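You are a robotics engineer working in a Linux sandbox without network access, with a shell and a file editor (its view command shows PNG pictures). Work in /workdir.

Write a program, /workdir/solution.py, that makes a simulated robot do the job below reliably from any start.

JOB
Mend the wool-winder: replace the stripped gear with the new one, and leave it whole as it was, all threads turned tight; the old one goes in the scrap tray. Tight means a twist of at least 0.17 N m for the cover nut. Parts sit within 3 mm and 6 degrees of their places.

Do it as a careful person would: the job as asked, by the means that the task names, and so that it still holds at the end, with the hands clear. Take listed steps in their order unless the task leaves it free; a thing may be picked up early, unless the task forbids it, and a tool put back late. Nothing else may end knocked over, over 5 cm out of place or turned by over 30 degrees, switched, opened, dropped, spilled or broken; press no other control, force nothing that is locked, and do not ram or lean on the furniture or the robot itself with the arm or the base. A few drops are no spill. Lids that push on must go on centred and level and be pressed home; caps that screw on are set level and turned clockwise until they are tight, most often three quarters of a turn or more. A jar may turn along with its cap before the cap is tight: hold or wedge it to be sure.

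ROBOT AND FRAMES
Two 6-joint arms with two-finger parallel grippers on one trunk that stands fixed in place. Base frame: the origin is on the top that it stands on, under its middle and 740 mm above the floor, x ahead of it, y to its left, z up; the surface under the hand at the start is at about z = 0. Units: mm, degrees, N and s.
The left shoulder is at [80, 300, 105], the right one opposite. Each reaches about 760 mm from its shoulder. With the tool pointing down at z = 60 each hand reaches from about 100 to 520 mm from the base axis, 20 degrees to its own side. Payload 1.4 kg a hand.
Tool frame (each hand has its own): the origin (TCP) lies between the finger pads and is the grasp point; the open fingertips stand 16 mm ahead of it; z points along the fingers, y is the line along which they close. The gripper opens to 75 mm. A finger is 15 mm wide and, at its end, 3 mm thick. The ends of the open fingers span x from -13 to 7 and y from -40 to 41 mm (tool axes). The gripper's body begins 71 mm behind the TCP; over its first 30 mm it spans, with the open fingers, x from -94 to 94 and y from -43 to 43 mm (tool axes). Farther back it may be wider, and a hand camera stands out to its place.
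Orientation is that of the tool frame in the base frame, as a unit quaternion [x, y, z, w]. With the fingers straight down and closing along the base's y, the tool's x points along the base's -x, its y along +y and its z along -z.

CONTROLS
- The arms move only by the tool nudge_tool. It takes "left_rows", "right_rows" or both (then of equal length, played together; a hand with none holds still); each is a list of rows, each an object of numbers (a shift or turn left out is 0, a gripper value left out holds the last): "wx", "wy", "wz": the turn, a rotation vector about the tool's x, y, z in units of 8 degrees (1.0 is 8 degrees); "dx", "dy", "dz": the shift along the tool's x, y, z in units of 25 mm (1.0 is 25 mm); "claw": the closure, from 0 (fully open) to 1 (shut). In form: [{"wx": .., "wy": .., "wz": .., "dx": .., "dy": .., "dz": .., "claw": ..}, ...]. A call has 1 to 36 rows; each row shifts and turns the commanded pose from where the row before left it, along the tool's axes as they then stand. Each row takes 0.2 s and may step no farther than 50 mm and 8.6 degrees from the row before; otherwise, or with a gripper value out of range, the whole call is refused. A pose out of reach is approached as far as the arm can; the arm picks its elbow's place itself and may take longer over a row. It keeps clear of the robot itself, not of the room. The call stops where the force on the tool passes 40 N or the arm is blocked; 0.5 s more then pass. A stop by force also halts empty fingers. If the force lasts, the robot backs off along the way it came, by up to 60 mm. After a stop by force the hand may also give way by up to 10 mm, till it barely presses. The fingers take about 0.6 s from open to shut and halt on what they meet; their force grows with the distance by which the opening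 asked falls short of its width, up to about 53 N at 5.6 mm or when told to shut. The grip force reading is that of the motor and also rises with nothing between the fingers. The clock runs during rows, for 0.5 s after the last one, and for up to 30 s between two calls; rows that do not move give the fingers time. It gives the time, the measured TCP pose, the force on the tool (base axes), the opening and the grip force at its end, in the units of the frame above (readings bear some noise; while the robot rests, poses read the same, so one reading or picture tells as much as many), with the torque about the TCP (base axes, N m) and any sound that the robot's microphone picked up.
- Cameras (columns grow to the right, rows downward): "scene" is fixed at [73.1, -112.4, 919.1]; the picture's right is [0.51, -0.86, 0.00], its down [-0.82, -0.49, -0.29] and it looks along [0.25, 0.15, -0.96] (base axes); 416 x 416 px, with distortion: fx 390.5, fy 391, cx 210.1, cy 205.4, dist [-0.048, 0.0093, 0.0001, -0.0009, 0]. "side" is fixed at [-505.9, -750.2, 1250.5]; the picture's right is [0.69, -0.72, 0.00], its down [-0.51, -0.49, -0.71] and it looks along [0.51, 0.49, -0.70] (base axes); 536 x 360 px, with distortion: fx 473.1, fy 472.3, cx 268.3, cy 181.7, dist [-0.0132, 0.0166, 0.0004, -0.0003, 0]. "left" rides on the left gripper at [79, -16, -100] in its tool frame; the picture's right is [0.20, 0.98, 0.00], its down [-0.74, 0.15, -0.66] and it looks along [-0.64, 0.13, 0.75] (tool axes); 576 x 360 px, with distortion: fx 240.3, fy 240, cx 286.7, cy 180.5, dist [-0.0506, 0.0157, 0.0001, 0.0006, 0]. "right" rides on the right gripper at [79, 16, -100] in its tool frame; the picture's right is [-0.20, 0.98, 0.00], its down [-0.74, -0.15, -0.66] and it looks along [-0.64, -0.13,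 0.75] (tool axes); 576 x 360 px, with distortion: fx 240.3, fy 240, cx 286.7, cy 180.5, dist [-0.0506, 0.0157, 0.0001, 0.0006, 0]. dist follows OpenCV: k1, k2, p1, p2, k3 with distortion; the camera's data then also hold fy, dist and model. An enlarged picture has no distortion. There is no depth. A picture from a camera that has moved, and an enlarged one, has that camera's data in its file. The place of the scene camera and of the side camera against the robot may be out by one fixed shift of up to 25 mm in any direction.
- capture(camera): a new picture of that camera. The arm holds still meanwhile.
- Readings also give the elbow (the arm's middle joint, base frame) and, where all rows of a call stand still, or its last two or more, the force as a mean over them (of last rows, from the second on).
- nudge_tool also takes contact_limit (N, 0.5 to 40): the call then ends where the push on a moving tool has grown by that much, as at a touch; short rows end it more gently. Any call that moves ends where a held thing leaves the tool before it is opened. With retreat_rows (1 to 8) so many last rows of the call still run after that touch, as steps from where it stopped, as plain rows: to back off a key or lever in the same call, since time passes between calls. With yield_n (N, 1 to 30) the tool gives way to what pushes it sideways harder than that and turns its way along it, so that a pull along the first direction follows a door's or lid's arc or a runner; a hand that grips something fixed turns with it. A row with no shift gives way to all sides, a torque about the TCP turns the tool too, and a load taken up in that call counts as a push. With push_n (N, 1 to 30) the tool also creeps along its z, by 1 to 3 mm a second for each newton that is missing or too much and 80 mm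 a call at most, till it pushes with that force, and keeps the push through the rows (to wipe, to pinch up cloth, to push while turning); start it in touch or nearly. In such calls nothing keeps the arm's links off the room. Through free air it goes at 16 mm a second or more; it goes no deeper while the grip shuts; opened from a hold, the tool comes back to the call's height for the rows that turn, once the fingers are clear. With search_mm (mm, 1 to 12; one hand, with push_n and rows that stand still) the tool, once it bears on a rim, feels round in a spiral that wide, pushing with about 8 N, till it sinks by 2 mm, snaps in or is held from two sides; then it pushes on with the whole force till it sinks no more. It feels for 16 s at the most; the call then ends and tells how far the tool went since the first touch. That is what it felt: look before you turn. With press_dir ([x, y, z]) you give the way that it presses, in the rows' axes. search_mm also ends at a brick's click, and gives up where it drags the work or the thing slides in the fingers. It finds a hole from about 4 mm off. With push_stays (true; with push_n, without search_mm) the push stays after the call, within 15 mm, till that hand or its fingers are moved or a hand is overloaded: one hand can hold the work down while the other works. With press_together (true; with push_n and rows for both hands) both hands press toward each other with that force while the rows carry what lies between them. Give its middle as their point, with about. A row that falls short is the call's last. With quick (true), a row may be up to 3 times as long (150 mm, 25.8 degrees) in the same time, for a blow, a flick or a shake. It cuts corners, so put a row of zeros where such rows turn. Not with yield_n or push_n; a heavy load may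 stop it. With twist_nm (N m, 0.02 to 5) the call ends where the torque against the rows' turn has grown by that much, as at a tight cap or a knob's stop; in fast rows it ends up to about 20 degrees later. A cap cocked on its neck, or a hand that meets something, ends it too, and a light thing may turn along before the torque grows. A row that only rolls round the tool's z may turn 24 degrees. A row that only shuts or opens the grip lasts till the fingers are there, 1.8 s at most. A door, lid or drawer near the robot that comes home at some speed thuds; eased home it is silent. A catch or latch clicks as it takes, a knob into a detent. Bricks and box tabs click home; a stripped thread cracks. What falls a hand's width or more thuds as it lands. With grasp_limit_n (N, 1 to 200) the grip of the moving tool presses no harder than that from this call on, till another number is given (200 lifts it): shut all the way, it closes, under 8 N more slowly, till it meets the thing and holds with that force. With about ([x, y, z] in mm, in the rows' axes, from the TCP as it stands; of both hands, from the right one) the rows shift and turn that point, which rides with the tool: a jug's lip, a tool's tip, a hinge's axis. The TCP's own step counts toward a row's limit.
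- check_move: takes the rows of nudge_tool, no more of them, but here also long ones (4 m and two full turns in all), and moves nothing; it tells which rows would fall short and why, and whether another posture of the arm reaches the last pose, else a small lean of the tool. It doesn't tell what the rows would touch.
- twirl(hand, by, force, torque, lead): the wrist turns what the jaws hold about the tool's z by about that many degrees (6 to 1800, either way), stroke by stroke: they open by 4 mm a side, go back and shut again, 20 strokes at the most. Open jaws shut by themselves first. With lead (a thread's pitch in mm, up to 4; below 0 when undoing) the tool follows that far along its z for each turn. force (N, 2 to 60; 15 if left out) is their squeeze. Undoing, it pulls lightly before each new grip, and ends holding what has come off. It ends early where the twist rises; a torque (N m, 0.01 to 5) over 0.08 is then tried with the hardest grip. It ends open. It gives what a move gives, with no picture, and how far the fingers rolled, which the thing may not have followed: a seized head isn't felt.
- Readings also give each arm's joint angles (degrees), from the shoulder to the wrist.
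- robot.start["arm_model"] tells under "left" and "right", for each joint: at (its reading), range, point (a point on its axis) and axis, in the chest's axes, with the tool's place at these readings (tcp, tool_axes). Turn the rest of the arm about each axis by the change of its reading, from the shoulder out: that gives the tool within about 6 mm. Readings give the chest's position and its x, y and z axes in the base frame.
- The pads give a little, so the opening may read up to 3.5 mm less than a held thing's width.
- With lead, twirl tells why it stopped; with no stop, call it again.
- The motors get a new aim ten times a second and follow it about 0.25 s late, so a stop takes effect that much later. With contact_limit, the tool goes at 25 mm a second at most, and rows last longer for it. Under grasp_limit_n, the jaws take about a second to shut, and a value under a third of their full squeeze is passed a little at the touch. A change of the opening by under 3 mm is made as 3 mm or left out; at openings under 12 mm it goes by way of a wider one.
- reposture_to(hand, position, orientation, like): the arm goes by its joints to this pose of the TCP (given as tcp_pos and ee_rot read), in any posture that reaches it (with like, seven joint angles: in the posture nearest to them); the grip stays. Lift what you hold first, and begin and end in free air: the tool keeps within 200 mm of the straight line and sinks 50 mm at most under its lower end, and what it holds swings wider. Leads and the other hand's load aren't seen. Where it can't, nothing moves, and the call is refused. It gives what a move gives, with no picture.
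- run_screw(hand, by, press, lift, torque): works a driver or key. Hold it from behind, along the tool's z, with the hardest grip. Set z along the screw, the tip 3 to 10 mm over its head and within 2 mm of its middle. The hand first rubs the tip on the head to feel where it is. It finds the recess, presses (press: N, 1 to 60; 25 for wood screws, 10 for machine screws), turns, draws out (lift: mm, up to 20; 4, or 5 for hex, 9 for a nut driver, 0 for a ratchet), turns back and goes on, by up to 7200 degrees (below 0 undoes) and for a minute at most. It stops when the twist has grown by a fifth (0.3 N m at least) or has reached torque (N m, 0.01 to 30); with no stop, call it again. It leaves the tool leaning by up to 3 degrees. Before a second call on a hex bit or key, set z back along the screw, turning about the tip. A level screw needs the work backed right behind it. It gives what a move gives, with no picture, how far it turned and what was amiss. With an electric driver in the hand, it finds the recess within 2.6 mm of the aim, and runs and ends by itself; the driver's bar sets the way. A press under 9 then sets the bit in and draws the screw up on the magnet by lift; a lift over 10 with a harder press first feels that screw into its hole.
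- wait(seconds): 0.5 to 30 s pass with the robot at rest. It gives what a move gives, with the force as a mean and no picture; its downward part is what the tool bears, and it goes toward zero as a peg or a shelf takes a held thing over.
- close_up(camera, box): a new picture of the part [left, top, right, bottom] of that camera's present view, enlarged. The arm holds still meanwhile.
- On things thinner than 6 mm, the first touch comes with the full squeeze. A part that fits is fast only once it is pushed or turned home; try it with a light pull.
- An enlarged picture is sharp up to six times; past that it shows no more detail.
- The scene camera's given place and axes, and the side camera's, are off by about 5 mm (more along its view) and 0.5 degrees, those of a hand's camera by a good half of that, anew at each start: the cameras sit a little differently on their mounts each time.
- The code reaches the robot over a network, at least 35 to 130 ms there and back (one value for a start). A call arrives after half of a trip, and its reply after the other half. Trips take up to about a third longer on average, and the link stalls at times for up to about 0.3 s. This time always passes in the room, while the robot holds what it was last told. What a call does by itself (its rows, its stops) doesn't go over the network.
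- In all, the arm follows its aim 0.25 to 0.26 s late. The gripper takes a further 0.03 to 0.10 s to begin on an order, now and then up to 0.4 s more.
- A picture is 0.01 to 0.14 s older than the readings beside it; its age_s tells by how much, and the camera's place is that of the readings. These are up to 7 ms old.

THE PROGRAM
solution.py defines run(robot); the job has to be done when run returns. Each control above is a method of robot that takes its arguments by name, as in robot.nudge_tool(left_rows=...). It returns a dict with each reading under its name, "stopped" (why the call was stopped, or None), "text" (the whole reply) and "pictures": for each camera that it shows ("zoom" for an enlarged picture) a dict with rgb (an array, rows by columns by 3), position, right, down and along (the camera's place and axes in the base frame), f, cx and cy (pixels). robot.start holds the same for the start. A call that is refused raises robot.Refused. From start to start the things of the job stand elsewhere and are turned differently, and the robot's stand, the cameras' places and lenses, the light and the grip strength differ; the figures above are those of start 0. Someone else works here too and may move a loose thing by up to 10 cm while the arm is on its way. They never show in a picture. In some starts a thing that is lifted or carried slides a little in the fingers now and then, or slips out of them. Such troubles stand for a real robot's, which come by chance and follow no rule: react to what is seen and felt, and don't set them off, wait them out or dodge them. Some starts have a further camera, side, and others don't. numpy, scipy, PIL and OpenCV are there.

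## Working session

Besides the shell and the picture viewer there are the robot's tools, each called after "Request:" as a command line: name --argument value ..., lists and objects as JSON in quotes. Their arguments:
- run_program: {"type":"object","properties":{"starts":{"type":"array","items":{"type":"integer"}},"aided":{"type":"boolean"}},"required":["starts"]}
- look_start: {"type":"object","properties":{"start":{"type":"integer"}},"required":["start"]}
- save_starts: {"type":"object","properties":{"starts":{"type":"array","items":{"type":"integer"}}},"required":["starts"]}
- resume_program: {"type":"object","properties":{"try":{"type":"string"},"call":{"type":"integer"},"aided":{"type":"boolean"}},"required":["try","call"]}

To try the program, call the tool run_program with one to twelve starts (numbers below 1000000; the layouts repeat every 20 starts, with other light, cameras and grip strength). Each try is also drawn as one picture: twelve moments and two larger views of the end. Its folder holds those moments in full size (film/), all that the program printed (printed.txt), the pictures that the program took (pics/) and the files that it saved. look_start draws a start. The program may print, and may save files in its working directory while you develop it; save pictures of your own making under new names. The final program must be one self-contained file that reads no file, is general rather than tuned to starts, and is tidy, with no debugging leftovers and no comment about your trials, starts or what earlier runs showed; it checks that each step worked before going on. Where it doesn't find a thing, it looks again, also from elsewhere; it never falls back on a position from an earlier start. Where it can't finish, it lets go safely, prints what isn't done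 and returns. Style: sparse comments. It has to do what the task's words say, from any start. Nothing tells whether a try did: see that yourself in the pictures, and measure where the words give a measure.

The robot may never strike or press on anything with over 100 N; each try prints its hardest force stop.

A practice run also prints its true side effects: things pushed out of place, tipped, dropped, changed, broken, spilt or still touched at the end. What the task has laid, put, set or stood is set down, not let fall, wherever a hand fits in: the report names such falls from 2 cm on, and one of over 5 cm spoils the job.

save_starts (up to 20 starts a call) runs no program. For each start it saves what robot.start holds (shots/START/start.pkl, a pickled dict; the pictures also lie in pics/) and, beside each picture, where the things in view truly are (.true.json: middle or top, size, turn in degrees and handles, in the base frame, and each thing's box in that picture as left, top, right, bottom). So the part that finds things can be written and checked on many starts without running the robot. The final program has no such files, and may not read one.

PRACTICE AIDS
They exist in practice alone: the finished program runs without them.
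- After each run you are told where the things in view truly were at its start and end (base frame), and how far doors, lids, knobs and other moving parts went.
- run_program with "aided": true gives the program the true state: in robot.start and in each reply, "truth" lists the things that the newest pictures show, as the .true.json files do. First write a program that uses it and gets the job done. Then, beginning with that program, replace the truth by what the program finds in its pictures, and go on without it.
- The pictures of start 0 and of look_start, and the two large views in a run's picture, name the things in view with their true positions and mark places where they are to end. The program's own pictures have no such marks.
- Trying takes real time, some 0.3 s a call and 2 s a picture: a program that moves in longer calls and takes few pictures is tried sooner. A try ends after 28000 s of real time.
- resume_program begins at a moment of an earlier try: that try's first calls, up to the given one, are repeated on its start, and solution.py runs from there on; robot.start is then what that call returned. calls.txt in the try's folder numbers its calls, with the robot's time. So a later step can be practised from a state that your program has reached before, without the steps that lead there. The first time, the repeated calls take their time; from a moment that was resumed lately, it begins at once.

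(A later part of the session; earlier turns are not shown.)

```bash
cd /workdir && cat src/a_head.py src/b_shapes.py src/c_model.py
```

```text
from functools import lru_cache
from itertools import product

import cv2
import numpy as np
from scipy.spatial import ConvexHull
from scipy.spatial.transform import Rotation

inv = np.linalg.inv
norm = np.linalg.norm


# ---------------------------------------------------------------- frames

def frame(p=(0, 0, 0), R=None):
    T = np.eye(4)
    T[:3, 3] = p
    if R is not None:
        T[:3, :3] = R
    return T


def turn(degrees):
    return Rotation.from_rotvec(np.array(degrees, float), degrees=True).as_matrix()


def turn_of(R):
    return Rotation.from_matrix(R[:3, :3]).as_rotvec(degrees=True)


def flat(x, y, z=0.0, yaw=0.0):
    return frame((x, y, z), turn((0, 0, yaw)))


def raised(T, dz):
    return frame((0, 0, dz)) @ T


def backed(T, mm):
    return T @ frame((0, 0, -mm))


def yaw_of(T):
    return float(np.degrees(np.arctan2(T[1, 0] - T[0, 1], T[0, 0] + T[1, 1])))


def tilt_of(T):
    return float(np.degrees(np.arccos(np.clip(T[2, 2], -1, 1))))


def twist(v):
    return frame(v[:3], turn(v[3:]))


def untwist(T):
    return np.r_[T[:3, 3], turn_of(T)]


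def put(T, points):
    return np.asarray(points, float) @ T[:3, :3].T + T[:3, 3]


def wrap(angle, period=360.0):
    return (angle + period / 2) % period - period / 2


def unit(v):
    return v / np.maximum(norm(v, axis=-1, keepdims=True), 1e-9)


def ramp(value, low, high):
    return np.clip((value - low) / (high - low), 0, 1)


# ---------------------------------------------------------------- solids
# edges() gives rows of: point, tangent, outward normal, 1 on the outline (0.5 if vague), edge number.

def planes_of(points):
    return np.unique(np.round(ConvexHull(points).equations, 4), axis=0)


def skin_of(solids, spacing=5.0):
    """Points spread over the hulls of the solids."""
    found = []
    for solid in solids:
        for a, b, c in solid.points[ConvexHull(solid.points).simplices]:
            n = int(max(norm(b - a), norm(c - a), norm(c - b)) / spacing) + 1
            u, v = np.nonzero(np.add.outer(range(n + 1), range(n + 1)) <= n)
            found.append(a + np.outer(u / n, b - a) + np.outer(v / n, c - a))
    points = np.vstack(found)
    points = points[np.argsort(-points[:, 2], kind='stable')]
    return points[np.unique(np.round(points / spacing * 1.3), axis=0, return_index=True)[1]]


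def gap_to(hulls, points):
    """The least distance of the points from convex solids, each given by its planes."""
    return min((points @ planes[:, :3].T + planes[:, 3]).max(1).min(initial=99.0) for planes in hulls)


def edge_rows(P, tangent, out, outline, number):
    n = len(P)
    return np.c_[P, np.broadcast_to(tangent, (n, 3)), np.broadcast_to(out, (n, 3)),
                 np.broadcast_to(outline, n), np.full(n, number)]


class Hull:
    """A convex solid. Its outline counts, save along its lowest face, where it is cut from a larger one."""

    def __init__(self, points, look=None):
        self.points, self.look = np.array(points, float), look
        self.chunks, self.pieces = [self.points], [planes_of(self.points)]

    def edges(self, eye, step):
        hull, rows = ConvexHull(self.points), [np.zeros((0, 11))]
        facing = hull.equations[:, :3] @ eye + hull.equations[:, 3] > 0
        for face in np.flatnonzero(facing):
            for k, other in enumerate(hull.neighbors[face]):
                i, j = np.sort(np.delete(hull.simplices[face], k))
                a, b = self.points[i], self.points[j]
                cut = max(a[2], b[2]) == self.points[:, 2].min()
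                count = 0 if facing[other] or cut else int(np.ceil(norm(b - a) / step))
                share = (np.arange(count)[:, None] + 0.5) / max(count, 1)
                rows.append(edge_rows(a + share * (b - a), unit(b - a),
                                      unit(hull.equations[face, :3] + hull.equations[other, :3]), 1, 50 * i + j))
        return np.vstack(rows)


class Block(Hull):
    """A box. The sides of a shiny one mirror what is near, so only the edges of its top count."""

    def __init__(self, low, high, look, rounding=0.0, shiny=False):
        self.low, self.high = np.array(low, float), np.array(high, float)
        self.rounding, self.shiny = rounding, shiny
        super().__init__([(x, y, z) for x in (low[0], high[0]) for y in (low[1], high[1])
                          for z in (low[2], high[2])], look)

    def edges(self, eye, step):
        middle, half = (self.low + self.high) / 2, (self.high - self.low) / 2 - self.rounding
        axes, rows = np.eye(3), [np.zeros((0, 11))]
        for number, (a, i, j) in enumerate((a, i, j) for a in range(3) for i in (-1, 1) for j in (-1, 1)):
            n1, n2 = i * axes[(a + 1) % 3], j * axes[(a + 2) % 3]
            start = middle + (n1 + n2) * half
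            facing = int(n1 @ (eye - start) > self.rounding) + int(n2 @ (eye - start) > self.rounding)
            count = int(2 * (half[a] - 0.5) / step)
            if facing and count and (not self.shiny or (n1 + n2)[2] > 0):
                out = unit(n1 + n2)
                if facing == 1:
                    across = unit(np.cross(axes[a], eye - start))
                    out = across * np.sign(across @ out)
                along = ((np.arange(count) + 0.5) * 2 / count - 1) * (half[a] - 0.5)
                P = start + self.rounding * out + along[:, None] * axes[a]
                rows.append(edge_rows(P, axes[a], (n1 + n2) * (1, 1, 0) if self.shiny and facing == 2 else out,
                                      1 if facing == 1 else 0.5 * self.shiny, number))
        return np.vstack(rows)


class Lathe:
    """A turned solid; its profile of (radius, height) runs from the foot up. An inner one has no outline."""

    def __init__(self, profile, look, at=(0, 0), creases=True, inner=False):
        self.look, self.at, self.creases, self.outer = look, np.array([at[0], at[1], 0.0]), creases, not inner
        self.profile = np.array([(0, profile[0][1])] + list(profile) + [(0, profile[-1][1])], float)
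        a = np.arange(20) * np.pi / 10
        rings = [np.c_[r * np.cos(a), r * np.sin(a), np.full(20, z)] + self.at for r, z in profile]
        self.points = np.vstack(rings)
        self.chunks = [np.vstack(pair) for pair in zip(rings, rings[1:]) if pair[1][0, 2] > pair[0][0, 2]]
        self.pieces = [planes_of(chunk) for chunk in self.chunks]

    def edges(self, eye, step):
        eye = eye - self.at
        run = unit(np.diff(self.profile, axis=0))
        normals = np.c_[run[:, 1], -run[:, 0]]
        rows, up = [np.zeros((0, 11))], np.array([0, 0, 1.0])
        for i in range(1, len(self.profile) - 1):
            r, z = self.profile[i]
            a = np.linspace(0, 2 * np.pi, max(12, int(2 * np.pi * r / step)), endpoint=False)
            radial = np.c_[np.cos(a), np.sin(a), 0 * a]
            P = r * radial + z * up
            n1, n2 = (n[0] * radial + n[1] * up for n in normals[i - 1:i + 1])
            sight = unit(eye - P)
            f1, f2 = (n1 * sight).sum(1), (n2 * sight).sum(1)
            convex = run[i - 1, 0] * run[i, 1] - run[i - 1, 1] * run[i, 0] > 0
            outline = ((f1 > 0) != (f2 > 0)) & convex
            keep = outline | ((np.minimum(f1, f2) > 0.15) & (run[i - 1] @ run[i] < 0.85) & self.creases)
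            rows.append(edge_rows(P[keep] + self.at, np.cross(up, radial[keep]), unit(n1 + n2)[keep],
                                  outline[keep] & self.outer, i))
            (r2, z2), (nr, nz) = self.profile[i + 1], normals[i]
            count = int((z2 - z) / step)
            cosine = (r - nz * (eye[2] - z) / nr) / max(norm(eye[:2]), 1e-6) if count > 0 else 2
            if abs(cosine) < 1:
                share = (np.arange(count)[:, None] + 0.5) / count
                for side in (-1, 1):
                    a = np.arctan2(eye[1], eye[0]) + side * np.arccos(cosine)
                    radial = np.array([np.cos(a), np.sin(a), 0])
                    low, high = r * radial + z * up, r2 * radial + z2 * up
                    rows.append(edge_rows(low + share * (high - low) + self.at, unit(high - low),
                                          nr * radial + nz * up, self.outer, 100 + i))
        return np.vstack(rows)


class Teeth(Lathe):
    """A toothed disc with one tooth toward +x."""

    def __init__(self, count, root, tip, height, look):
        super().__init__([(tip, 0), (tip, height)], look)
        a = (np.arange(count)[:, None] + (-0.3, -0.12, 0.12, 0.3)).ravel() * 2 * np.pi / count
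        self.corners = np.c_[np.cos(a), np.sin(a), 0 * a] * np.tile((root, tip, tip, root), count)[:, None]

    def edges(self, eye, step):
        following, up = np.roll(self.corners, -1, 0), np.array([0, 0, 1.0])
        P, along = (self.corners + following) / 2, unit(following - self.corners)
        out = np.cross(along, up)
        facing, near = (out * (eye - P)).sum(1) > 0, unit(P) @ unit(eye * (1, 1, 0))
        flank = facing & (near > 0.7)
        back, front = self.profile[[0, -1] if eye[2] > 0 else [-1, 0], 1]
        return np.vstack([edge_rows(P + front * up, along, out, ~facing & (near < 0), 0),
                          edge_rows(P[flank] + back * up, along[flank], out[flank], 1, 1)])


def prism(sides, profile, look):
    a = np.arange(sides) * 2 * np.pi / sides
    return Hull(np.vstack([np.c_[r * np.cos(a), r * np.sin(a), np.full(sides, z)] for r, z in profile]), look)


def hidden(solid, eye, points, margin):
    """Which points lie behind the solid, grown by the margin, as seen from the eye."""
    result = np.zeros(len(points), bool)
    for planes in solid.pieces:
        at_eye = planes[:, :3] @ eye + planes[:, 3] - margin
        slope = (points - eye) @ planes[:, :3].T
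        t = -at_eye / np.where(np.abs(slope) < 1e-9, 1e-9, slope)
        enter = np.where(slope < -1e-9, t, 0).max(1)
        leave = np.where(slope >= -1e-9, t, 1).min(1)
        result |= np.maximum(enter, 0) < np.minimum(leave, 1)
    return result


# ---------------------------------------------------------------- the things
# The winder's frame has x along the base toward the yarn guide and z up from the table.
# A part's own frame has its origin under its axis, at its foot.

BOARD_TOP, COVER_FOOT, NUT_FOOT, HUB_TOP, STUD_TOP, PIN_TOP = 6.0, 39.4, 44.4, 56.4, 54.5, 37.5
STUD_X, DRIVE_X, IDLER_X, SPINDLE_X, HANDLE_X = (-106.1, 76.0), -52.1, -7.15, 22.85, 1.0
PITCH, THREAD, TIGHT = 1.0, 6.7, 0.17

BASE = [Block((-129.8, -42.4, 6), (129.8, 42.4, 19.65), 'blue', shiny=True),
        Lathe([(1.8, 20), (1.8, 82)], None, (122, 30.5)),
        Hull([(x, 30 + 8.2 * np.cos(a), 89 + 8.2 * np.sin(a)) for x in (120, 124) for a in np.arange(12) * np.pi / 6]),
        Lathe([(28.3, 20), (28.3, 30)], None, (DRIVE_X, 0)), Lathe([(13.2, 20), (13.2, 30)], None, (SPINDLE_X, 0)),
        Lathe([(3, 20), (3, PIN_TOP - 1), (2, PIN_TOP)], 'metal', (IDLER_X, 0), False)]
BASE += [Lathe(profile, look, (x, 0), False) for x in (DRIVE_X, SPINDLE_X) for profile, look in (
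    ([(9, 30), (9, 37.5)], None), ([(6.95, 38), (6.95, HUB_TOP - 1), (6, HUB_TOP)], 'black'))]
BASE += [Lathe(profile, look, (x, 0), False) for x in STUD_X for profile, look in (
    ([(8, 20), (8, 38)], None), ([(8, 39.5), (8, 39.6)], 'metal'),
    ([(2.85, 39.6), (2.85, STUD_TOP - 1), (2, STUD_TOP)], 'metal'))]
COVER = [Block((-106.95, -19.9, 0), (106.95, 19.9, 5), 'metal', shiny=True),
         Block((-3.7, -15.8, 5), (5.7, 15.8, 19), 'black', 1.0)]
NUT = [prism(10, [(10.3, 0), (12.5, 2.6), (12.5, 15), (10.4, 18)], 'black')]
WHEEL = [Lathe([(26, 0), (27, 1), (27, 12), (25, 14)], 'red'),
         Lathe([(5.2, 14), (5.2, 36), (4, 37.6)], 'wood', (-18, 0), False)]
CONE = [Lathe([(25, 0), (25, 4.2), (17.1, 4.2), (13.75, 71.5), (11, 76)], 'cream')]
OLD_GEAR, NEW_GEAR = ([Teeth(24, 16.1, 19.2, 10, look),
                       Lathe([(8, 10), (8, 17.2), (7.2, 18), (3.3, 18), (3.3, 17)], look, inner=True)]
                      for look in ('yellow', 'white'))
TRAY = [Block((-50, -42.5, 0), (50, 42.5, 4), 'orange')]
TRAY += [Block((x, -42.5, 4), (x + 3, 42.5, 22), 'orange') for x in (-50, 47)]
TRAY += [Block((-50, y, 4), (50, y + 3, 22), 'orange') for y in (-42.5, 39.5)]
LEAFLET = np.array([(x, 155 + 0.33 * z, z) for x in range(-420, 421, 20) for z in range(0, 270, 15)], float)


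def finger_slices(width, cuts):
    """cuts: along the tool's z, the span in x and the thickness."""
    return [Hull([(x, side * (width / 2 + y), z) for z, x0, x1, thick in pair for x in (x0, x1) for y in (0, thick)])
            for side in (-1, 1) for pair in zip(cuts, cuts[1:])]


@lru_cache(None)
def finger_solids(width):
    return finger_slices(width, [(16, -9, 6, 3), (-25, -32, 9, 12), (-55, -60, 11, 28), (-75, -90, 12, 28)]) + [
        Block((-90, -70, -80), (14, 70, -70), None)]


@lru_cache(None)
def hand_solids(width):
    cuts = [(16, -6, 7, 3), (-20, -34, 9, 11), (-40, -55, 10, 20), (-53, -92, 11, 28), (-72, -92, 12, 28)]
    return finger_slices(width, cuts) + [Block((-95, -48, -95), (12, 48, -71), None),
                                         Block((-100, -38, -215), (-8, 38, -95), None),
                                         Block((-8, -34, -135), (100, 34, -82), None)]


@lru_cache(None)
def hand_skin(width):
    return skin_of(hand_solids(width), 12)


def fingertips(width):
    cuts = [(16, -3.9, 5.9, 0.2, 2.25), (14.5, -4.5, 6.5, -0.3, 2.75), (0, -18.7, 6.5, 0, 5.3)]
    return [(Hull([(x, side * (width / 2 + y), z) for z, x0, x1, y0, y1 in cuts for x in (x0, x1) for y in (y0, y1)],
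                  'dark'), np.eye(4)) for side in (-1, 1)]
```

```bash
cd /workdir && cat src/d_fit.py src/d_marks.py src/d_outline.py
```

```text
# ---------------------------------------------------------------- pictures

class View:
    def __init__(self, picture):
        self.rgb = np.asarray(picture['rgb'])
        self.f, self.cx, self.cy = picture['f'], picture['cx'], picture['cy']
        self.fy = picture.get('fy', self.f)
        self.dist = np.array(picture.get('dist', np.zeros(5)), float)
        axes = np.c_[picture['right'], picture['down'], picture['along']]
        self.T = frame(picture['position'], Rotation.from_matrix(axes).as_matrix())
        self.size = np.array(self.rgb.shape[1::-1])
        self.smooth = cv2.GaussianBlur(self.rgb.astype(np.float32), (0, 0), 0.7)

    def project(self, P):
        z = np.maximum(P[..., 2], 1.0)
        x, y = P[..., 0] / z, P[..., 1] / z
        k1, k2, p1, p2, k3 = self.dist
        r = np.minimum(x * x + y * y, 4.0)
        g = 1 + r * (k1 + r * (k2 + r * k3))
        return np.stack([self.cx + self.f * (x * g + 2 * p1 * x * y + p2 * (r + 2 * x * x)),
                         self.cy + self.fy * (y * g + p1 * (r + 2 * y * y) + 2 * p2 * x * y)], -1)

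    def rays(self, uv):
        K = np.array([[self.f, 0, self.cx], [0, self.fy, self.cy], [0, 0, 1]])
        xy = cv2.undistortPoints(np.array(uv, float).reshape(-1, 1, 2), K, self.dist)[:, 0]
        return np.c_[xy, np.ones(len(xy))]

    def inside(self, uv, margin=0):
        return ((uv >= margin) & (uv <= self.size - 1 - margin)).all(-1)

    def sample(self, uv):
        uv = uv.astype(np.float32)
        return cv2.remap(self.smooth, uv[..., 0], uv[..., 1], cv2.INTER_LINEAR, borderMode=cv2.BORDER_REPLICATE)


def likeness(look, rgb):
    """How far a colour is that of a material, from 0 to 1."""
    r, g, b = (rgb[..., i] + 8.0 for i in range(3))
    if look == 'blue':
        return ramp(b / g, 0.9, 1.1) * ramp(b / r, 1.15, 1.45)
    if look == 'green':
        return ramp(g / r, 1.05, 1.2) * ramp(g / b, 1.03, 1.15)
    if look == 'red':
        return ramp(r / g, 1.5, 2.2) * ramp((r + 2 * b) / g, 3.1, 3.6)
    if look == 'orange':
        return ramp(r / g, 1.3, 1.55) * ramp(g / b, 1.15, 1.4) * ramp(r, 80, 120)
    if look == 'yellow':
        return ramp(g / b, 1.5, 2.0) * ramp(r / g, 1.0, 1.15) * ramp(r / g, 1.9, 1.6)
    if look == 'cream':
        return ramp(r / b, 1.03, 1.15) * ramp(r / g, 0.85, 0.97) * ramp(r / g, 1.4, 1.25) * ramp(g, 50, 90)
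    if look == 'wood':
        return ramp(r / b, 1.25, 1.5) * ramp(r / g, 1.05, 1.15) * ramp(r / g, 1.9, 1.6)
    if look == 'white':
        return ramp(r / g, 0.8, 0.93) * ramp(r / b, 1.6, 1.35) * ramp(r / b, 0.75, 0.9) * ramp(g, 70, 120)
    brightest = np.maximum(np.maximum(r, g), b)
    if look == 'metal':
        return ramp(brightest / np.minimum(np.minimum(r, g), b), 1.6, 1.25)
    high, low = {'dark': (190, 140), 'black': (120, 60)}[look]
    return ramp(brightest, high, low) * (1 - likeness('green', rgb) * ramp(g, 40, 70))


def visible_edges(view, T, solids, screens, spacing=5.0):
    """Edge points that the view shows. solids: (solid, pose in the body); screens: (solid, pose in the camera)."""
    pixel = norm(put(T, np.mean([put(S, s.points).mean(0) for s, S in solids], 0))) / view.f
    everything = [(s, T @ S) for s, S in solids] + list(screens)
    found = [np.zeros((0, 12))]
    for k, (solid, S) in enumerate(solids):
        if solid.look is None:
            continue
        rows = solid.edges(inv(T @ S)[:3, 3], spacing * pixel)
        P = put(T @ S, rows[:, :3])
        keep = view.inside(view.project(P), 4) & (P[:, 2] > 20)
        rows, P = rows[keep], P[keep]
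        for j, (other, O) in enumerate(everything):
            back = inv(O)
            if j == k and len(solid.pieces) == 1:
                continue
            if j < len(solids):
                margin, near = (-0.15, 0.0) if j == k else (0.2 + pixel, 2.0 + 3 * pixel)
            else:
                margin, near = 1.0 + 2 * pixel, 0.0
            keep = ~hidden(other, back[:3, 3], put(back, P - near * unit(P)), margin)
            rows, P = rows[keep], P[keep]
        found.append(np.c_[put(S, rows[:, :3]), rows[:, 3:6] @ S[:3, :3].T, rows[:, 6:9] @ S[:3, :3].T,
                           rows[:, 9:], np.full(len(rows), k)])
    return np.vstack(found)


class Probe:
    """The edges that a picture shows near those of a model: up to three candidates for each model point."""

    def __init__(self, view, T, rows, looks, reach):
        self.view, self.rows = view, rows
        P = put(T, rows[:, :3])
        self.uv = view.project(P)
        along = unit(view.project(P + 0.1 * rows[:, 3:6] @ T[:3, :3].T) - self.uv)
        self.normal = np.c_[along[:, 1], -along[:, 0]]
        outward = view.project(P + 0.1 * rows[:, 6:9] @ T[:3, :3].T) - self.uv
        self.normal *= np.where((self.normal * outward).sum(1) < 0, -1, 1)[:, None]
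        self.pixel = P[:, 2] / view.f
        half = int(np.clip(reach / np.median(self.pixel), 3, 60)) + 3
        steps = np.arange(-2 * half, 2 * half + 1) / 2
        line = self.uv[:, None] + steps[:, None] * self.normal[:, None]
        colour = sum(view.sample(line + shift * along[:, None]) for shift in (-1.5, 0, 1.5)) / 3
        slope = norm(colour[:, 2:] - colour[:, :-2], axis=2)[:, 3:-3]
        inner, outer = colour[:, :-8], colour[:, 8:]
        contrast = slope / (0.25 * (inner + outer).mean(2) + 25)
        fitting = np.zeros_like(slope)
        for look in set(looks):
            mine = looks == look
            a, b = likeness(look, inner[mine]), likeness(look, outer[mine])
            fitting[mine] = np.where(rows[mine, 9:10] > 0, a * (1 - 0.8 * b), 0.3 * a * b)
        score = ramp(contrast, 0.03, 0.2) * (0.05 + fitting) * view.inside(line[:, 4:-4], 2)
        before, here, after = slope[:, :-2], slope[:, 1:-1], slope[:, 2:]
        score = np.where((here > before) & (here >= after), score[:, 1:-1], 0)
        offset = steps[5:-5] + 0.25 * np.clip((before - after) / np.minimum(before - 2 * here + after, -1e-6), -1, 1)
        best = np.argsort(-score, axis=1)[:, :3]
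        self.score, self.offset = np.take_along_axis(score, best, 1), np.take_along_axis(offset, best, 1)

    def shift(self, T):
        return ((self.view.project(put(T, self.rows[:, :3])) - self.uv) * self.normal).sum(1)

    def weigh(self, T, spread):
        """Each point's distance from its likeliest edges, the trust in them and its spread, all in pixels."""
        sigma = np.maximum(np.hypot(spread, 0.5 * (self.rows[:, 9] == 0.5)) / self.pixel, 0.6)
        gaps = self.offset - self.shift(T)[:, None]
        weights = self.score * np.exp(-0.5 * (gaps / sigma[:, None]) ** 2)
        total = weights.sum(1)
        return (weights * gaps).sum(1) / (total + 1e-9), total / (total + 0.1), sigma


class Fit:
    """The pose, in the camera's frame, at which a body's edges meet those in the views.

    The guess is trusted by sigma (mm, degrees), in the body's axes and about the given centre.
    """

    def __init__(self, views, solids, guess, sigma, screens=(), centre=(0, 0, 0), reaches=(8, 3, 1.2)):
        looks = np.array([str(s.look) for s, _ in solids])
        pivot, prior = frame(centre), np.diag(1 / np.array(sigma, float) ** 2)
        self.x, self.T, self.info, self.probes = np.zeros(6), guess, prior, []

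        def pose(x):
            return guess @ pivot @ twist(x) @ inv(pivot)

        for reach in reaches:
            self.probes = []
            for view in views:
                rows = visible_edges(view, self.T, solids, screens)
                if len(rows) > 3:
                    self.probes.append(Probe(view, self.T, rows, looks[rows[:, 11].astype(int)], reach))
            for spread in reach * np.geomspace(0.6, 0.17, 7):
                self.info, pull = prior.copy(), -prior @ self.x
                nudged = [pose(self.x + 0.01 * e) for e in np.eye(6)]
                for probe in self.probes:
                    gap, trust, sigma_px = probe.weigh(self.T, spread)
                    J = (np.array([probe.shift(T) for T in nudged]).T - probe.shift(self.T)[:, None]) / 0.01
                    weighted = J.T * (0.3 * trust / sigma_px ** 2)
                    self.info += weighted @ J
                    pull += weighted @ gap
                self.x += np.linalg.solve(self.info, pull)
                self.T = pose(self.x)
        self.trust = np.concatenate([[]] + [p.weigh(self.T, 0.3)[1] for p in self.probes])
        rows = np.vstack([np.zeros((0, 12))] + [p.rows for p in self.probes])
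        self.outline, self.solid = rows[:, 9] > 0, rows[:, 11]
        self.count = int(self.outline.sum())
        self.match = min(self.match_of(self.outline), self.match_of(np.abs(rows[:, 3]) < 0.99))

    def match_of(self, chosen):
        chosen = chosen & self.outline
        return float(self.trust[chosen].sum() / (chosen.sum() + 3))


def outline(half_x, half_y, z, count=40):
    a = np.linspace(0, 2 * np.pi, count, endpoint=False)
    round_ = np.c_[np.cos(a), np.sin(a)]
    return np.c_[round_ / np.abs(round_).max(1)[:, None] * (half_x, half_y), np.full(count, z)]


def ring(radius, z, count=12):
    a = np.linspace(0, 2 * np.pi, count, endpoint=False)
    return np.c_[radius * np.cos(a), radius * np.sin(a), np.full(count, z)]


def colour_map(view, look, screens):
    """Where the view shows a material; what may be a known thing instead is left in doubt."""
    found = likeness(look, view.smooth)
    for solid, T in screens:
        P = put(T, solid.points)
        if solid.look in (None, look) and P[:, 2].min() > 5:
            cv2.fillConvexPoly(found, cv2.convexHull(np.int32(np.clip(view.project(P), -9999, 9999))), 0.3)
    return found


def search(view, camera, marks, z, middle, span, yaws, step, screens=()):
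    """The level pose at which the colours best match the marks, (look, wanted or not, points), and how well."""
    back, maps = inv(camera), {look: colour_map(view, look, screens) for look, _, _ in marks}

    def best(middle, span, yaws, step):
        x, y = (np.arange(-(s // step), s // step + 1) * step + m for m, s in zip(middle, span))
        spots = np.c_[np.repeat(x, len(y)), np.tile(y, len(x)), np.full(len(x) * len(y), z)]
        scores = np.ones((len(yaws), len(spots)))
        for score, yaw in zip(scores, yaws):
            for look, wanted, points in marks:
                uv = view.project(put(back, spots)[:, None] + points @ (back[:3, :3] @ turn((0, 0, yaw))).T)
                u, v = np.moveaxis(np.clip(np.round(uv), 0, view.size - 1).astype(int), 2, 0)
                score *= np.where(view.inside(uv), np.abs(maps[look][v, u] - (not wanted)), 0.4).mean(1)
        i, j = np.unravel_index(scores.argmax(), scores.shape)
        near = (scores > 0.97 * scores[i, j]) & (norm(spots - spots[j], axis=1) < 3 * step)
        near &= np.abs(np.array(yaws) - yaws[i])[:, None] < 20
        return spots[np.nonzero(near)[1]].mean(0), np.array(yaws)[np.nonzero(near)[0]].mean(), scores[i, j]

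    spot, yaw, _ = best(middle, span, yaws, step)
    fine = yaw + np.linspace(-1, 1, 9) * (yaws[1] - yaws[0]) if len(yaws) > 1 else yaws
    spot, yaw, score = best(spot[:2], (1.5 * step, 1.5 * step), fine, step / 3)
    return flat(*spot, yaw), float(score)


MARKS = {
    'board': [('green', True, outline(362, 132, 0, 80)), ('green', False, outline(378, 148, 0, 80))],
    'base': [('blue', True, outline(122, 34, 20)), ('green', False, outline(126, 39, 16)),
             ('blue', False, outline(138, 51, 12))],
    'winder': [('red', True, ring(20, 56) + (DRIVE_X, 0, 0))],
    'tray': [('orange', True, np.vstack([outline(45, 37, 18, 24), ring(20, 4)])),
             ('orange', False, outline(58, 50, 18, 24))],
    'new gear': [('white', True, np.vstack([ring(12, 8), ring(8, 8)])), ('white', False, ring(25, 5)),
                 ('green', True, ring(27, 0))],
}


class Sheet:
    """A view, made coarse, in three layers: the likeness to a material and the edges by their direction."""

    def __init__(self, view, camera, colours, point, cell):
        self.view, self.back = view, inv(camera)
        scale = min(1, put(self.back, point)[2] / view.f / cell)
        size = np.maximum(np.round(view.size * scale), 8).astype(int)
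        self.scale = size / view.size
        small, colours = (cv2.resize(layer, tuple(size), interpolation=cv2.INTER_AREA) for layer in (view.smooth, colours))
        gx, gy = self.slopes(small)
        strength = (gx * gx + gy * gy).sum(2) + (0.06 * (small.mean(2) + 25)) ** 2
        self.layers = np.float32(np.dstack([colours - 0.3, (gx * gx - gy * gy).sum(2) / strength,
                                            2 * (gx * gy).sum(2) / strength]))

    @staticmethod
    def slopes(image):
        return cv2.Sobel(image, -1, 1, 0) / 8, cv2.Sobel(image, -1, 0, 1) / 8

    def pixels(self, points):
        return np.clip((self.view.project(put(self.back, points)) + 0.5) * self.scale - 0.5, -150, 600)

    def scores(self, chunks, shifts):
        """How well the shape of these convex chunks is met at each shift in pixels."""
        corners = [self.pixels(chunk) for chunk in chunks]
        low, high = np.floor(np.vstack(corners).min(0)) - 4, np.ceil(np.vstack(corners).max(0)) + 5
        size = (high - low).astype(int)
        mask = np.zeros(4 * size[::-1], np.float32)
        for uv in corners:
            cv2.fillConvexPoly(mask, cv2.convexHull(np.int32(4 * (uv - low) + 2)), 1)
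        mask = cv2.resize(mask, tuple(size), interpolation=cv2.INTER_AREA)
        band = cv2.dilate(mask, np.ones((5, 5))) - mask
        gx, gy = self.slopes(mask)
        weight = np.hypot(gx, gy) + 1e-6
        shape = np.dstack([mask / mask.sum() - band / band.sum(), (gx * gx - gy * gy) / weight / weight.sum(),
                           2 * gx * gy / weight / weight.sum()])
        first, last = shifts.min(0), shifts.max(0)
        window = cv2.warpAffine(self.layers, np.c_[np.eye(2), -low - first], tuple(size + last - first))
        met = cv2.dilate(cv2.matchTemplate(window, shape, cv2.TM_CCORR), np.ones((3, 3)))
        return met[shifts[:, 1] - first[1], shifts[:, 0] - first[0]]


def attitudes(tilts, step, yaws=(0,)):
    found = []
    for tilt, yaw in product(tilts, yaws):
        for a in np.linspace(0, 2 * np.pi, int(360 * np.sin(np.radians(tilt)) / step) + 1, endpoint=False):
            found.append(turn(tilt * np.array([np.cos(a), np.sin(a), 0])) @ turn((0, 0, yaw)))
    return found


def match_shape(sheets, chunks, turns, middle, span, step, ground, most):
    """For each turn, how well a shape is met at best near the middle, and its pose there; the best first.

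    Its lowest point is on the ground, or up to so much over it.
    """
    centre = (np.vstack(chunks).min(0) + np.vstack(chunks).max(0)) / 2
    spots = middle + np.array(list(product(*(np.arange(-(s // step), s // step + 1) * step for s in span))))
    shifts = [np.round(sheet.pixels(spots) - sheet.pixels(middle)).astype(int) for sheet in sheets]
    found = []
    for R in turns:
        turned = [(chunk - centre) @ R.T for chunk in chunks]
        air = spots[:, 2] + np.vstack(turned)[:, 2].min() - ground
        score = np.mean([sheet.scores([chunk + middle for chunk in turned], shift)
                         for sheet, shift in zip(sheets, shifts)], 0)
        score -= 0.06 * ramp(air, 3, 7) + 0.03 * (np.maximum(air - most, 0) + np.maximum(-3 - air, 0))
        spot = spots[score > score.max() - 0.003].mean(0)
        found.append((float(score.max()), frame(spot - R @ centre, R), spot))
    return sorted(found, key=lambda item: -item[0])
```

```bash
cd /workdir && cat src/e_arm.py src/f_hand.py
```

```text
# ---------------------------------------------------------------- arms

JOINTS = [0, 1, 3, 4, 5, 6]
STIFFNESS = np.array([375, 375, 375, 22, 15, 15])


def spin(axis, point, degrees):
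    R = cv2.Rodrigues(axis * np.radians(degrees))[0]
    return frame(point - R @ point, R)


def downward(p, yaw):
    """The tool pointing down; at yaw 0 it closes along y and its camera is toward -x."""
    return frame(p, turn((0, 0, yaw)) @ np.diag([-1.0, 1, -1]))


def tool_yaw(T):
    return yaw_of(T @ downward((0, 0, 0), 0))


class Chain:
    def __init__(self, model, chest):
        self.axes = unit(np.array(model['axis'], float)[JOINTS])
        self.points = np.array(model['point'], float)[JOINTS] + chest
        self.home, self.limits = np.array(model['at'], float)[JOINTS], np.array(model['range'], float)[JOINTS]
        self.tool = frame(np.array(model['tcp']) + chest, Rotation.from_matrix(np.array(model['tool_axes']).T).as_matrix())

    def forward(self, q):
        T, axes, points = np.eye(4), [], []
        for axis, point, angle in zip(self.axes, self.points, q - self.home):
            axes.append(T[:3, :3] @ axis)
            points.append(T[:3, :3] @ point + T[:3, 3])
            T = T @ spin(axis, point, angle)
        return T @ self.tool, np.array(axes), np.array(points)

    def solve(self, target, seed=None):
        """The joint angles for a pose, whatever their limits; None if it is out of reach."""
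        if seed is None:
            reach = target[:2, 3] - self.points[0, :2]
            azimuth = np.degrees(np.arctan2(reach[1], reach[0]))
            roll = wrap(np.degrees(np.arctan2(-target[0, 1], target[1, 1])) - azimuth)
            seed = self.home + [azimuth * self.axes[0, 2], 0, 10, -10, 0, roll * np.sign(self.axes[5, 2])]
        q = np.array(seed, float)
        for _ in range(25):
            T, axes, points = self.forward(q)
            error = np.r_[target[:3, 3] - T[:3, 3], 150 * cv2.Rodrigues(target[:3, :3] @ T[:3, :3].T)[0][:, 0]]
            if norm(error) < 0.1:
                return q
            J = np.c_[np.cross(axes, T[:3, 3] - points), 150 * axes].T
            step = np.degrees(np.linalg.solve(J.T @ J + 20 * np.eye(6), J.T @ error))
            q += step * min(1, 25 / np.abs(step).max())
        return None

    def slack(self, q):
        return float(np.minimum(q - self.limits[:, 0], self.limits[:, 1] - q).min())

    def bent(self, read, q, errors):
        """Where the tool is when it reads so. errors: 6 joint offsets, 3 sags, the tilt and height of the foot."""
        _, axes, points = self.forward(q)
        angles = errors[:6].copy()
        angles[1:4] += errors[6:9] * norm((points[5] - points[1:4])[:, :2], axis=1) / 300
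        T = frame(points[0] + (0, 0, errors[11]), turn((errors[9], errors[10], 0))) @ frame(-points[0])
        for axis, point, angle in zip(axes, points, angles):
            T = T @ spin(axis, point, angle)
        return T @ read


class Belief:
    """A Kalman filter over both arms' errors, their cameras' seats and the winder's place on the board."""

    ARM = np.array([0.4, 0.6, 0.6, 1.8, 1.8, 1.8, 0.6, 0.6, 0.6, 0.3, 0.3, 2.0])
    SEAT = np.array([0.25, 0.2, 0.5, 0.3, 0.3, 0.3])
    NOISE = np.array([0.4, 0.4, 0.25, 0.08, 0.08, 0.1])

    def __init__(self):
        self.x = np.zeros(39)
        self.P = np.diag(np.r_[self.ARM, self.SEAT, self.ARM, self.SEAT, 50, 50, 10] ** 2)
        self.play = {'left': np.zeros(3), 'right': np.zeros(3)}

    def winder(self, x=None):
        x = self.x if x is None else x
        return flat(x[36], x[37], 0, x[38])

    def loosen(self, mm, degrees):
        self.P[36:, 36:] += np.diag([mm, mm, degrees]) ** 2

    def set_winder(self, T):
        self.x[36:] = T[0, 3], T[1, 3], yaw_of(T)
        self.loosen(30, 10)

    def tool(self, arm, read, q, x=None):
        x = self.x if x is None else x
        return frame(self.play[arm.name]) @ arm.chain.bent(read, q, x[arm.slot:arm.slot + 12])

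    def seat(self, arm, x=None):
        x = self.x if x is None else x
        return twist(x[arm.slot + 12:arm.slot + 18]) @ arm.camera_seat

    def update(self, arm, fit, centre):
        """Take in a sighting of the winder. What stays unexplained counts as play, till the next one."""
        pivot = frame(centre)
        self.play[arm.name] = np.zeros(3)

        def miss(x):
            seen = self.tool(arm, arm.read, arm.q, x) @ self.seat(arm, x) @ fit.T
            return untwist(inv(self.winder(x) @ pivot) @ seen @ pivot)

        joints = np.arange(arm.slot, arm.slot + 6)
        self.P[joints, joints] += 0.015 ** 2
        gap = miss(self.x)
        H = np.array([miss(self.x + 0.01 * e) - gap for e in np.eye(39)]).T / 0.01
        noise = 2 * inv(fit.info) + np.diag(self.NOISE ** 2)
        if gap @ np.linalg.solve(H @ self.P @ H.T + noise, gap) > 40:
            self.loosen(10, 5)
        S = H @ self.P @ H.T + noise
        if gap @ np.linalg.solve(S, gap) > 40:
            S += 10 * noise
        gain = self.P @ H.T @ inv(S)
        self.x -= gain @ gap
        self.P -= gain @ S @ gain.T
        self.play[arm.name] = -self.winder()[:3, :3] @ (self.NOISE ** 2 * np.linalg.solve(noise, miss(self.x)))[:3]
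        say('   winder', arm.name, '%.2f' % fit.match, fit.count, gap, 'play', self.play[arm.name], brief(self.winder()))


class Setback(Exception):
    """A step didn't work as planned."""


class Arm:
    """Takes and gives poses as the tool truly stands, so far as the belief knows it."""

    def __init__(self, robot, belief, name):
        self.robot, self.belief, self.name, self.slot = robot, belief, name, 18 * (name == 'right')
        self.chain = Chain(robot.start['arm_model'][name], np.array(robot.start['chest position']))
        self.foot = self.chain.points[0, :2]
        self.other, self.held, self.gripped, self.strain, self.heard = None, None, 0.0, None, ''
        self.note(robot.start)
        self.lens = View(robot.start['pictures'][name])
        self.mount = self.camera_seat = inv(self.read) @ self.lens.T

    def note(self, reply):
        mine = {key[len(self.name) + 1:]: value for key, value in reply.items() if key.startswith(self.name + '_')}
        self.read = frame(mine['tcp_pos'], Rotation.from_quat(mine['ee_rot']).as_matrix())
        self.q, self.width = np.array(mine['joint angles'])[JOINTS], mine['grip_width']
        self.force, self.torque = np.array(mine.get('mean force', mine['force'])), np.array(mine['wrist_torque'])
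        self.stopped = reply['stopped']
        self.heard += reply.get('heard') or ''
        if f'{self.name} hand' in (self.stopped or ''):
            self.strain = None

    def emptied(self):
        return self.held is not None and self.width < self.gripped - 4.5

    def pose(self):
        return self.belief.tool(self, self.read, self.q)

    def camera(self):
        return self.pose() @ self.belief.seat(self)

    def skin(self):
        return put(self.pose(), hand_skin(round(self.width)))

    def lowest(self, T, load=None):
        """The least height of the hand at a pose, and of a part that it holds."""
        points = [solid.points for solid in hand_solids(round(self.width))]
        return put(T, np.vstack(points + ([put(load.T, load.skin)] if load else [])))[:, 2].min()

    def azimuth(self, p):
        return float(np.degrees(np.arctan2(p[1] - self.foot[1], p[0] - self.foot[0])))

    def slack(self, T):
        """How far the joints keep from their limits at a pose."""
        q = self.chain.solve(T)
        return -1.0 if q is None else self.chain.slack(q - self.belief.x[self.slot:self.slot + 6])

    def leaned(self, T):
        """The pose, leaning outward as far as it has to for the wrist to get there."""
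        outward = turn((0, 0, self.azimuth(T[:3, 3])))[:, 1]
        for lean in range(0, 60, 3):
            leaning = frame(T[:3, 3], turn(-lean * outward) @ T[:3, :3])
            q = self.chain.solve(leaning)
            if q is not None and q[3] - self.belief.x[self.slot + 3] < self.chain.limits[3, 1] - 3:
                return leaning
        return T

    def line(self, A, B, mm=30.0, degrees=8.0):
        """Poses from A to B, swinging round the arm's foot and rolling the way that the wrist can."""
        def numbers(T):
            tilt = unit(np.cross((0, 0, -1), T[:3, 2])) * (180 - tilt_of(T))
            yaw = tool_yaw(frame(R=turn(-tilt)) @ T)
            azimuth = self.azimuth(T[:3, 3])
            return np.r_[azimuth, norm(T[:2, 3] - self.foot), T[2, 3], tilt[:2], azimuth + wrap(yaw - azimuth)]

        def pose(azimuth, radius, z, tilt_x, tilt_y, yaw):
            return frame(put(flat(*self.foot, z, azimuth), (radius, 0, 0)),
                         turn((tilt_x, tilt_y, 0)) @ downward((0, 0, 0), yaw)[:3, :3])

        a, b = numbers(A), numbers(B)
        count = int(max(norm((B - A)[:3, 3]) / mm, norm((b - a)[3:]) / degrees)) + 2
        steps = np.r_[0.5, np.ones(count - 2), 0.5]
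        return [pose(*v) for v in a + np.outer(np.cumsum(steps) / steps.sum(), b - a)]

    def through(self, corners):
        return [T for A, B in zip(corners, corners[1:]) if norm(untwist(inv(A) @ B)) > 0.1 for T in self.line(A, B)]

    def reading_for(self, T, q):
        read = T
        for _ in range(2):
            q = self.chain.solve(read, q)
            if q is None:
                raise Setback('a pose is out of reach')
            read = read @ inv(self.belief.tool(self, read, q)) @ T
        return read, q

    def bearing(self, T, force, at=(0, 0, 0)):
        """Where to aim the soft joints so that the tool, held at T, bears with this force at a point of its own."""
        q = self.chain.solve(T, self.q)
        reached, axes, points = self.chain.forward(q)
        torques = np.cross(axes, put(T, at) - points) @ force / 1000
        return self.chain.forward(q + np.degrees(torques / STIFFNESS))[0] @ inv(reached) @ T

    def nudge(self, rows, **options):
        for first in range(0, len(rows), 36):
            reply = self.robot.nudge_tool(**{self.name + '_rows': rows[first:first + 36]}, **options)
            self.note(reply)
            self.other.note(reply)
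            if self.emptied():
                raise Setback(f'the {self.held.name} has slipped out')
            if self.stopped:
                return False
        return True

    def rows(self, poses, aim=None, split=True):
        """Rows through the poses, from where the tool is or else from where it was last aimed."""
        last, q = (self.read, self.q) if aim is None else self.reading_for(aim, self.q)
        rows = []
        for T in poses:
            read, q = self.reading_for(T, q)
            step = untwist(inv(last) @ read) / (25, 25, 25, 8, 8, 8)
            count = int(split * max(norm(step[:3]) / 1.95, norm(step[3:]) / 1.07)) + 1
            rows += [dict(zip(('dx', 'dy', 'dz', 'wx', 'wy', 'wz'), map(float, step / count)))] * count
            last = read
        return rows

    def follow(self, poses, aim=None, **options):
        return self.nudge(self.rows(poses, aim), **options)

    def go(self, T, mm=30.0, aim=None, **options):
        return self.follow(self.line(self.pose() if aim is None else aim, T, mm), aim, **options)

    def bear(self, T, force, at=(0, 0, 0)):
        """Pull up, or with a force below 0 push down, keeping the pose T."""
        goal, aim = self.bearing(T, np.array([0.0, 0, force]), at), self.strain and self.strain[1]
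        self.strain = T, goal
        self.go(goal, 1.5, aim)
        say('   bear', self.name, force, (self.pose() - T)[:3, 3], turn_of(self.pose() @ inv(T)), self.force, self.width)

    def relax(self):
        if self.strain:
            (T, aim), self.strain = self.strain, None
            self.go(T, 1.5, aim)

    def lower(self, T, beyond):
        """Go down toward a pose, or that far beyond it, till something is met; gives the height over it."""
        height = np.inf
        for _ in range(4):
            met = not self.go(raised(T, -beyond), 1.2, contact_limit=5)
            height, before = (self.pose() - T)[2, 3], height
            say('   lower', (self.pose() - T)[:3, 3], turn_of(self.pose() @ inv(T)), self.force, met)
            if not met or height < 1 or before - height < 1:
                break
        return height

    def settle(self, T, within=0.4, tries=4):
        for _ in range(tries):
            miss = untwist(inv(T) @ self.pose())
            if norm(miss[:2]) < within and abs(miss[2]) < 1.5 and norm(miss[3:]) < 0.6:
                break
            self.follow([T])

    def jaws(self, width, force=200):
        self.nudge([{'claw': float(np.clip(1 - width / 75, 0, 1))}], grasp_limit_n=force)

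    def look(self, spots=(), whole=True):
        """Pictures of the hand's camera: the whole view and an enlarged one of each (point, size) in it."""
        views = [View(self.robot.capture(camera=self.name)['pictures'][self.name])] if whole else []
        back, size = inv(self.camera()), self.lens.size
        for point, mm in spots:
            P = put(back, point)
            uv = self.lens.project(P)
            if P[2] > 30 and self.lens.inside(uv, -20):
                half = size * np.clip(mm * self.lens.f / P[2] / size[1], 1 / 6, 0.7) / 2
                uv = np.clip(uv, half, size - half)
                box = [int(v) for v in np.r_[uv - half, uv + half]]
                views.append(View(self.robot.close_up(camera=self.name, box=box)['pictures']['zoom']))
        if views:
            self.read = views[-1].T @ inv(self.mount)
        return views

    def find_fingertips(self):
        """The camera's true seat, from the open fingertips in its view."""
        tool = self.pose()
        views = self.look([(put(tool, (0, side * self.width / 2, 6)), 50) for side in (-1, 1)])
        fit = Fit(views, fingertips(self.width), inv(self.camera_seat), [3, 3, 3, 0.3, 0.3, 0.3], (), (0, 0, 10))
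        say('tips', '%.2f %.2f' % (fit.match_of(fit.solid == 0), fit.match_of(fit.solid == 1)), inv(fit.T)[:3, 3])
        found = min(fit.match_of(fit.solid == side) for side in (0, 1)) > 0.65
        if found:
            self.camera_seat = inv(fit.T)
        return found
```

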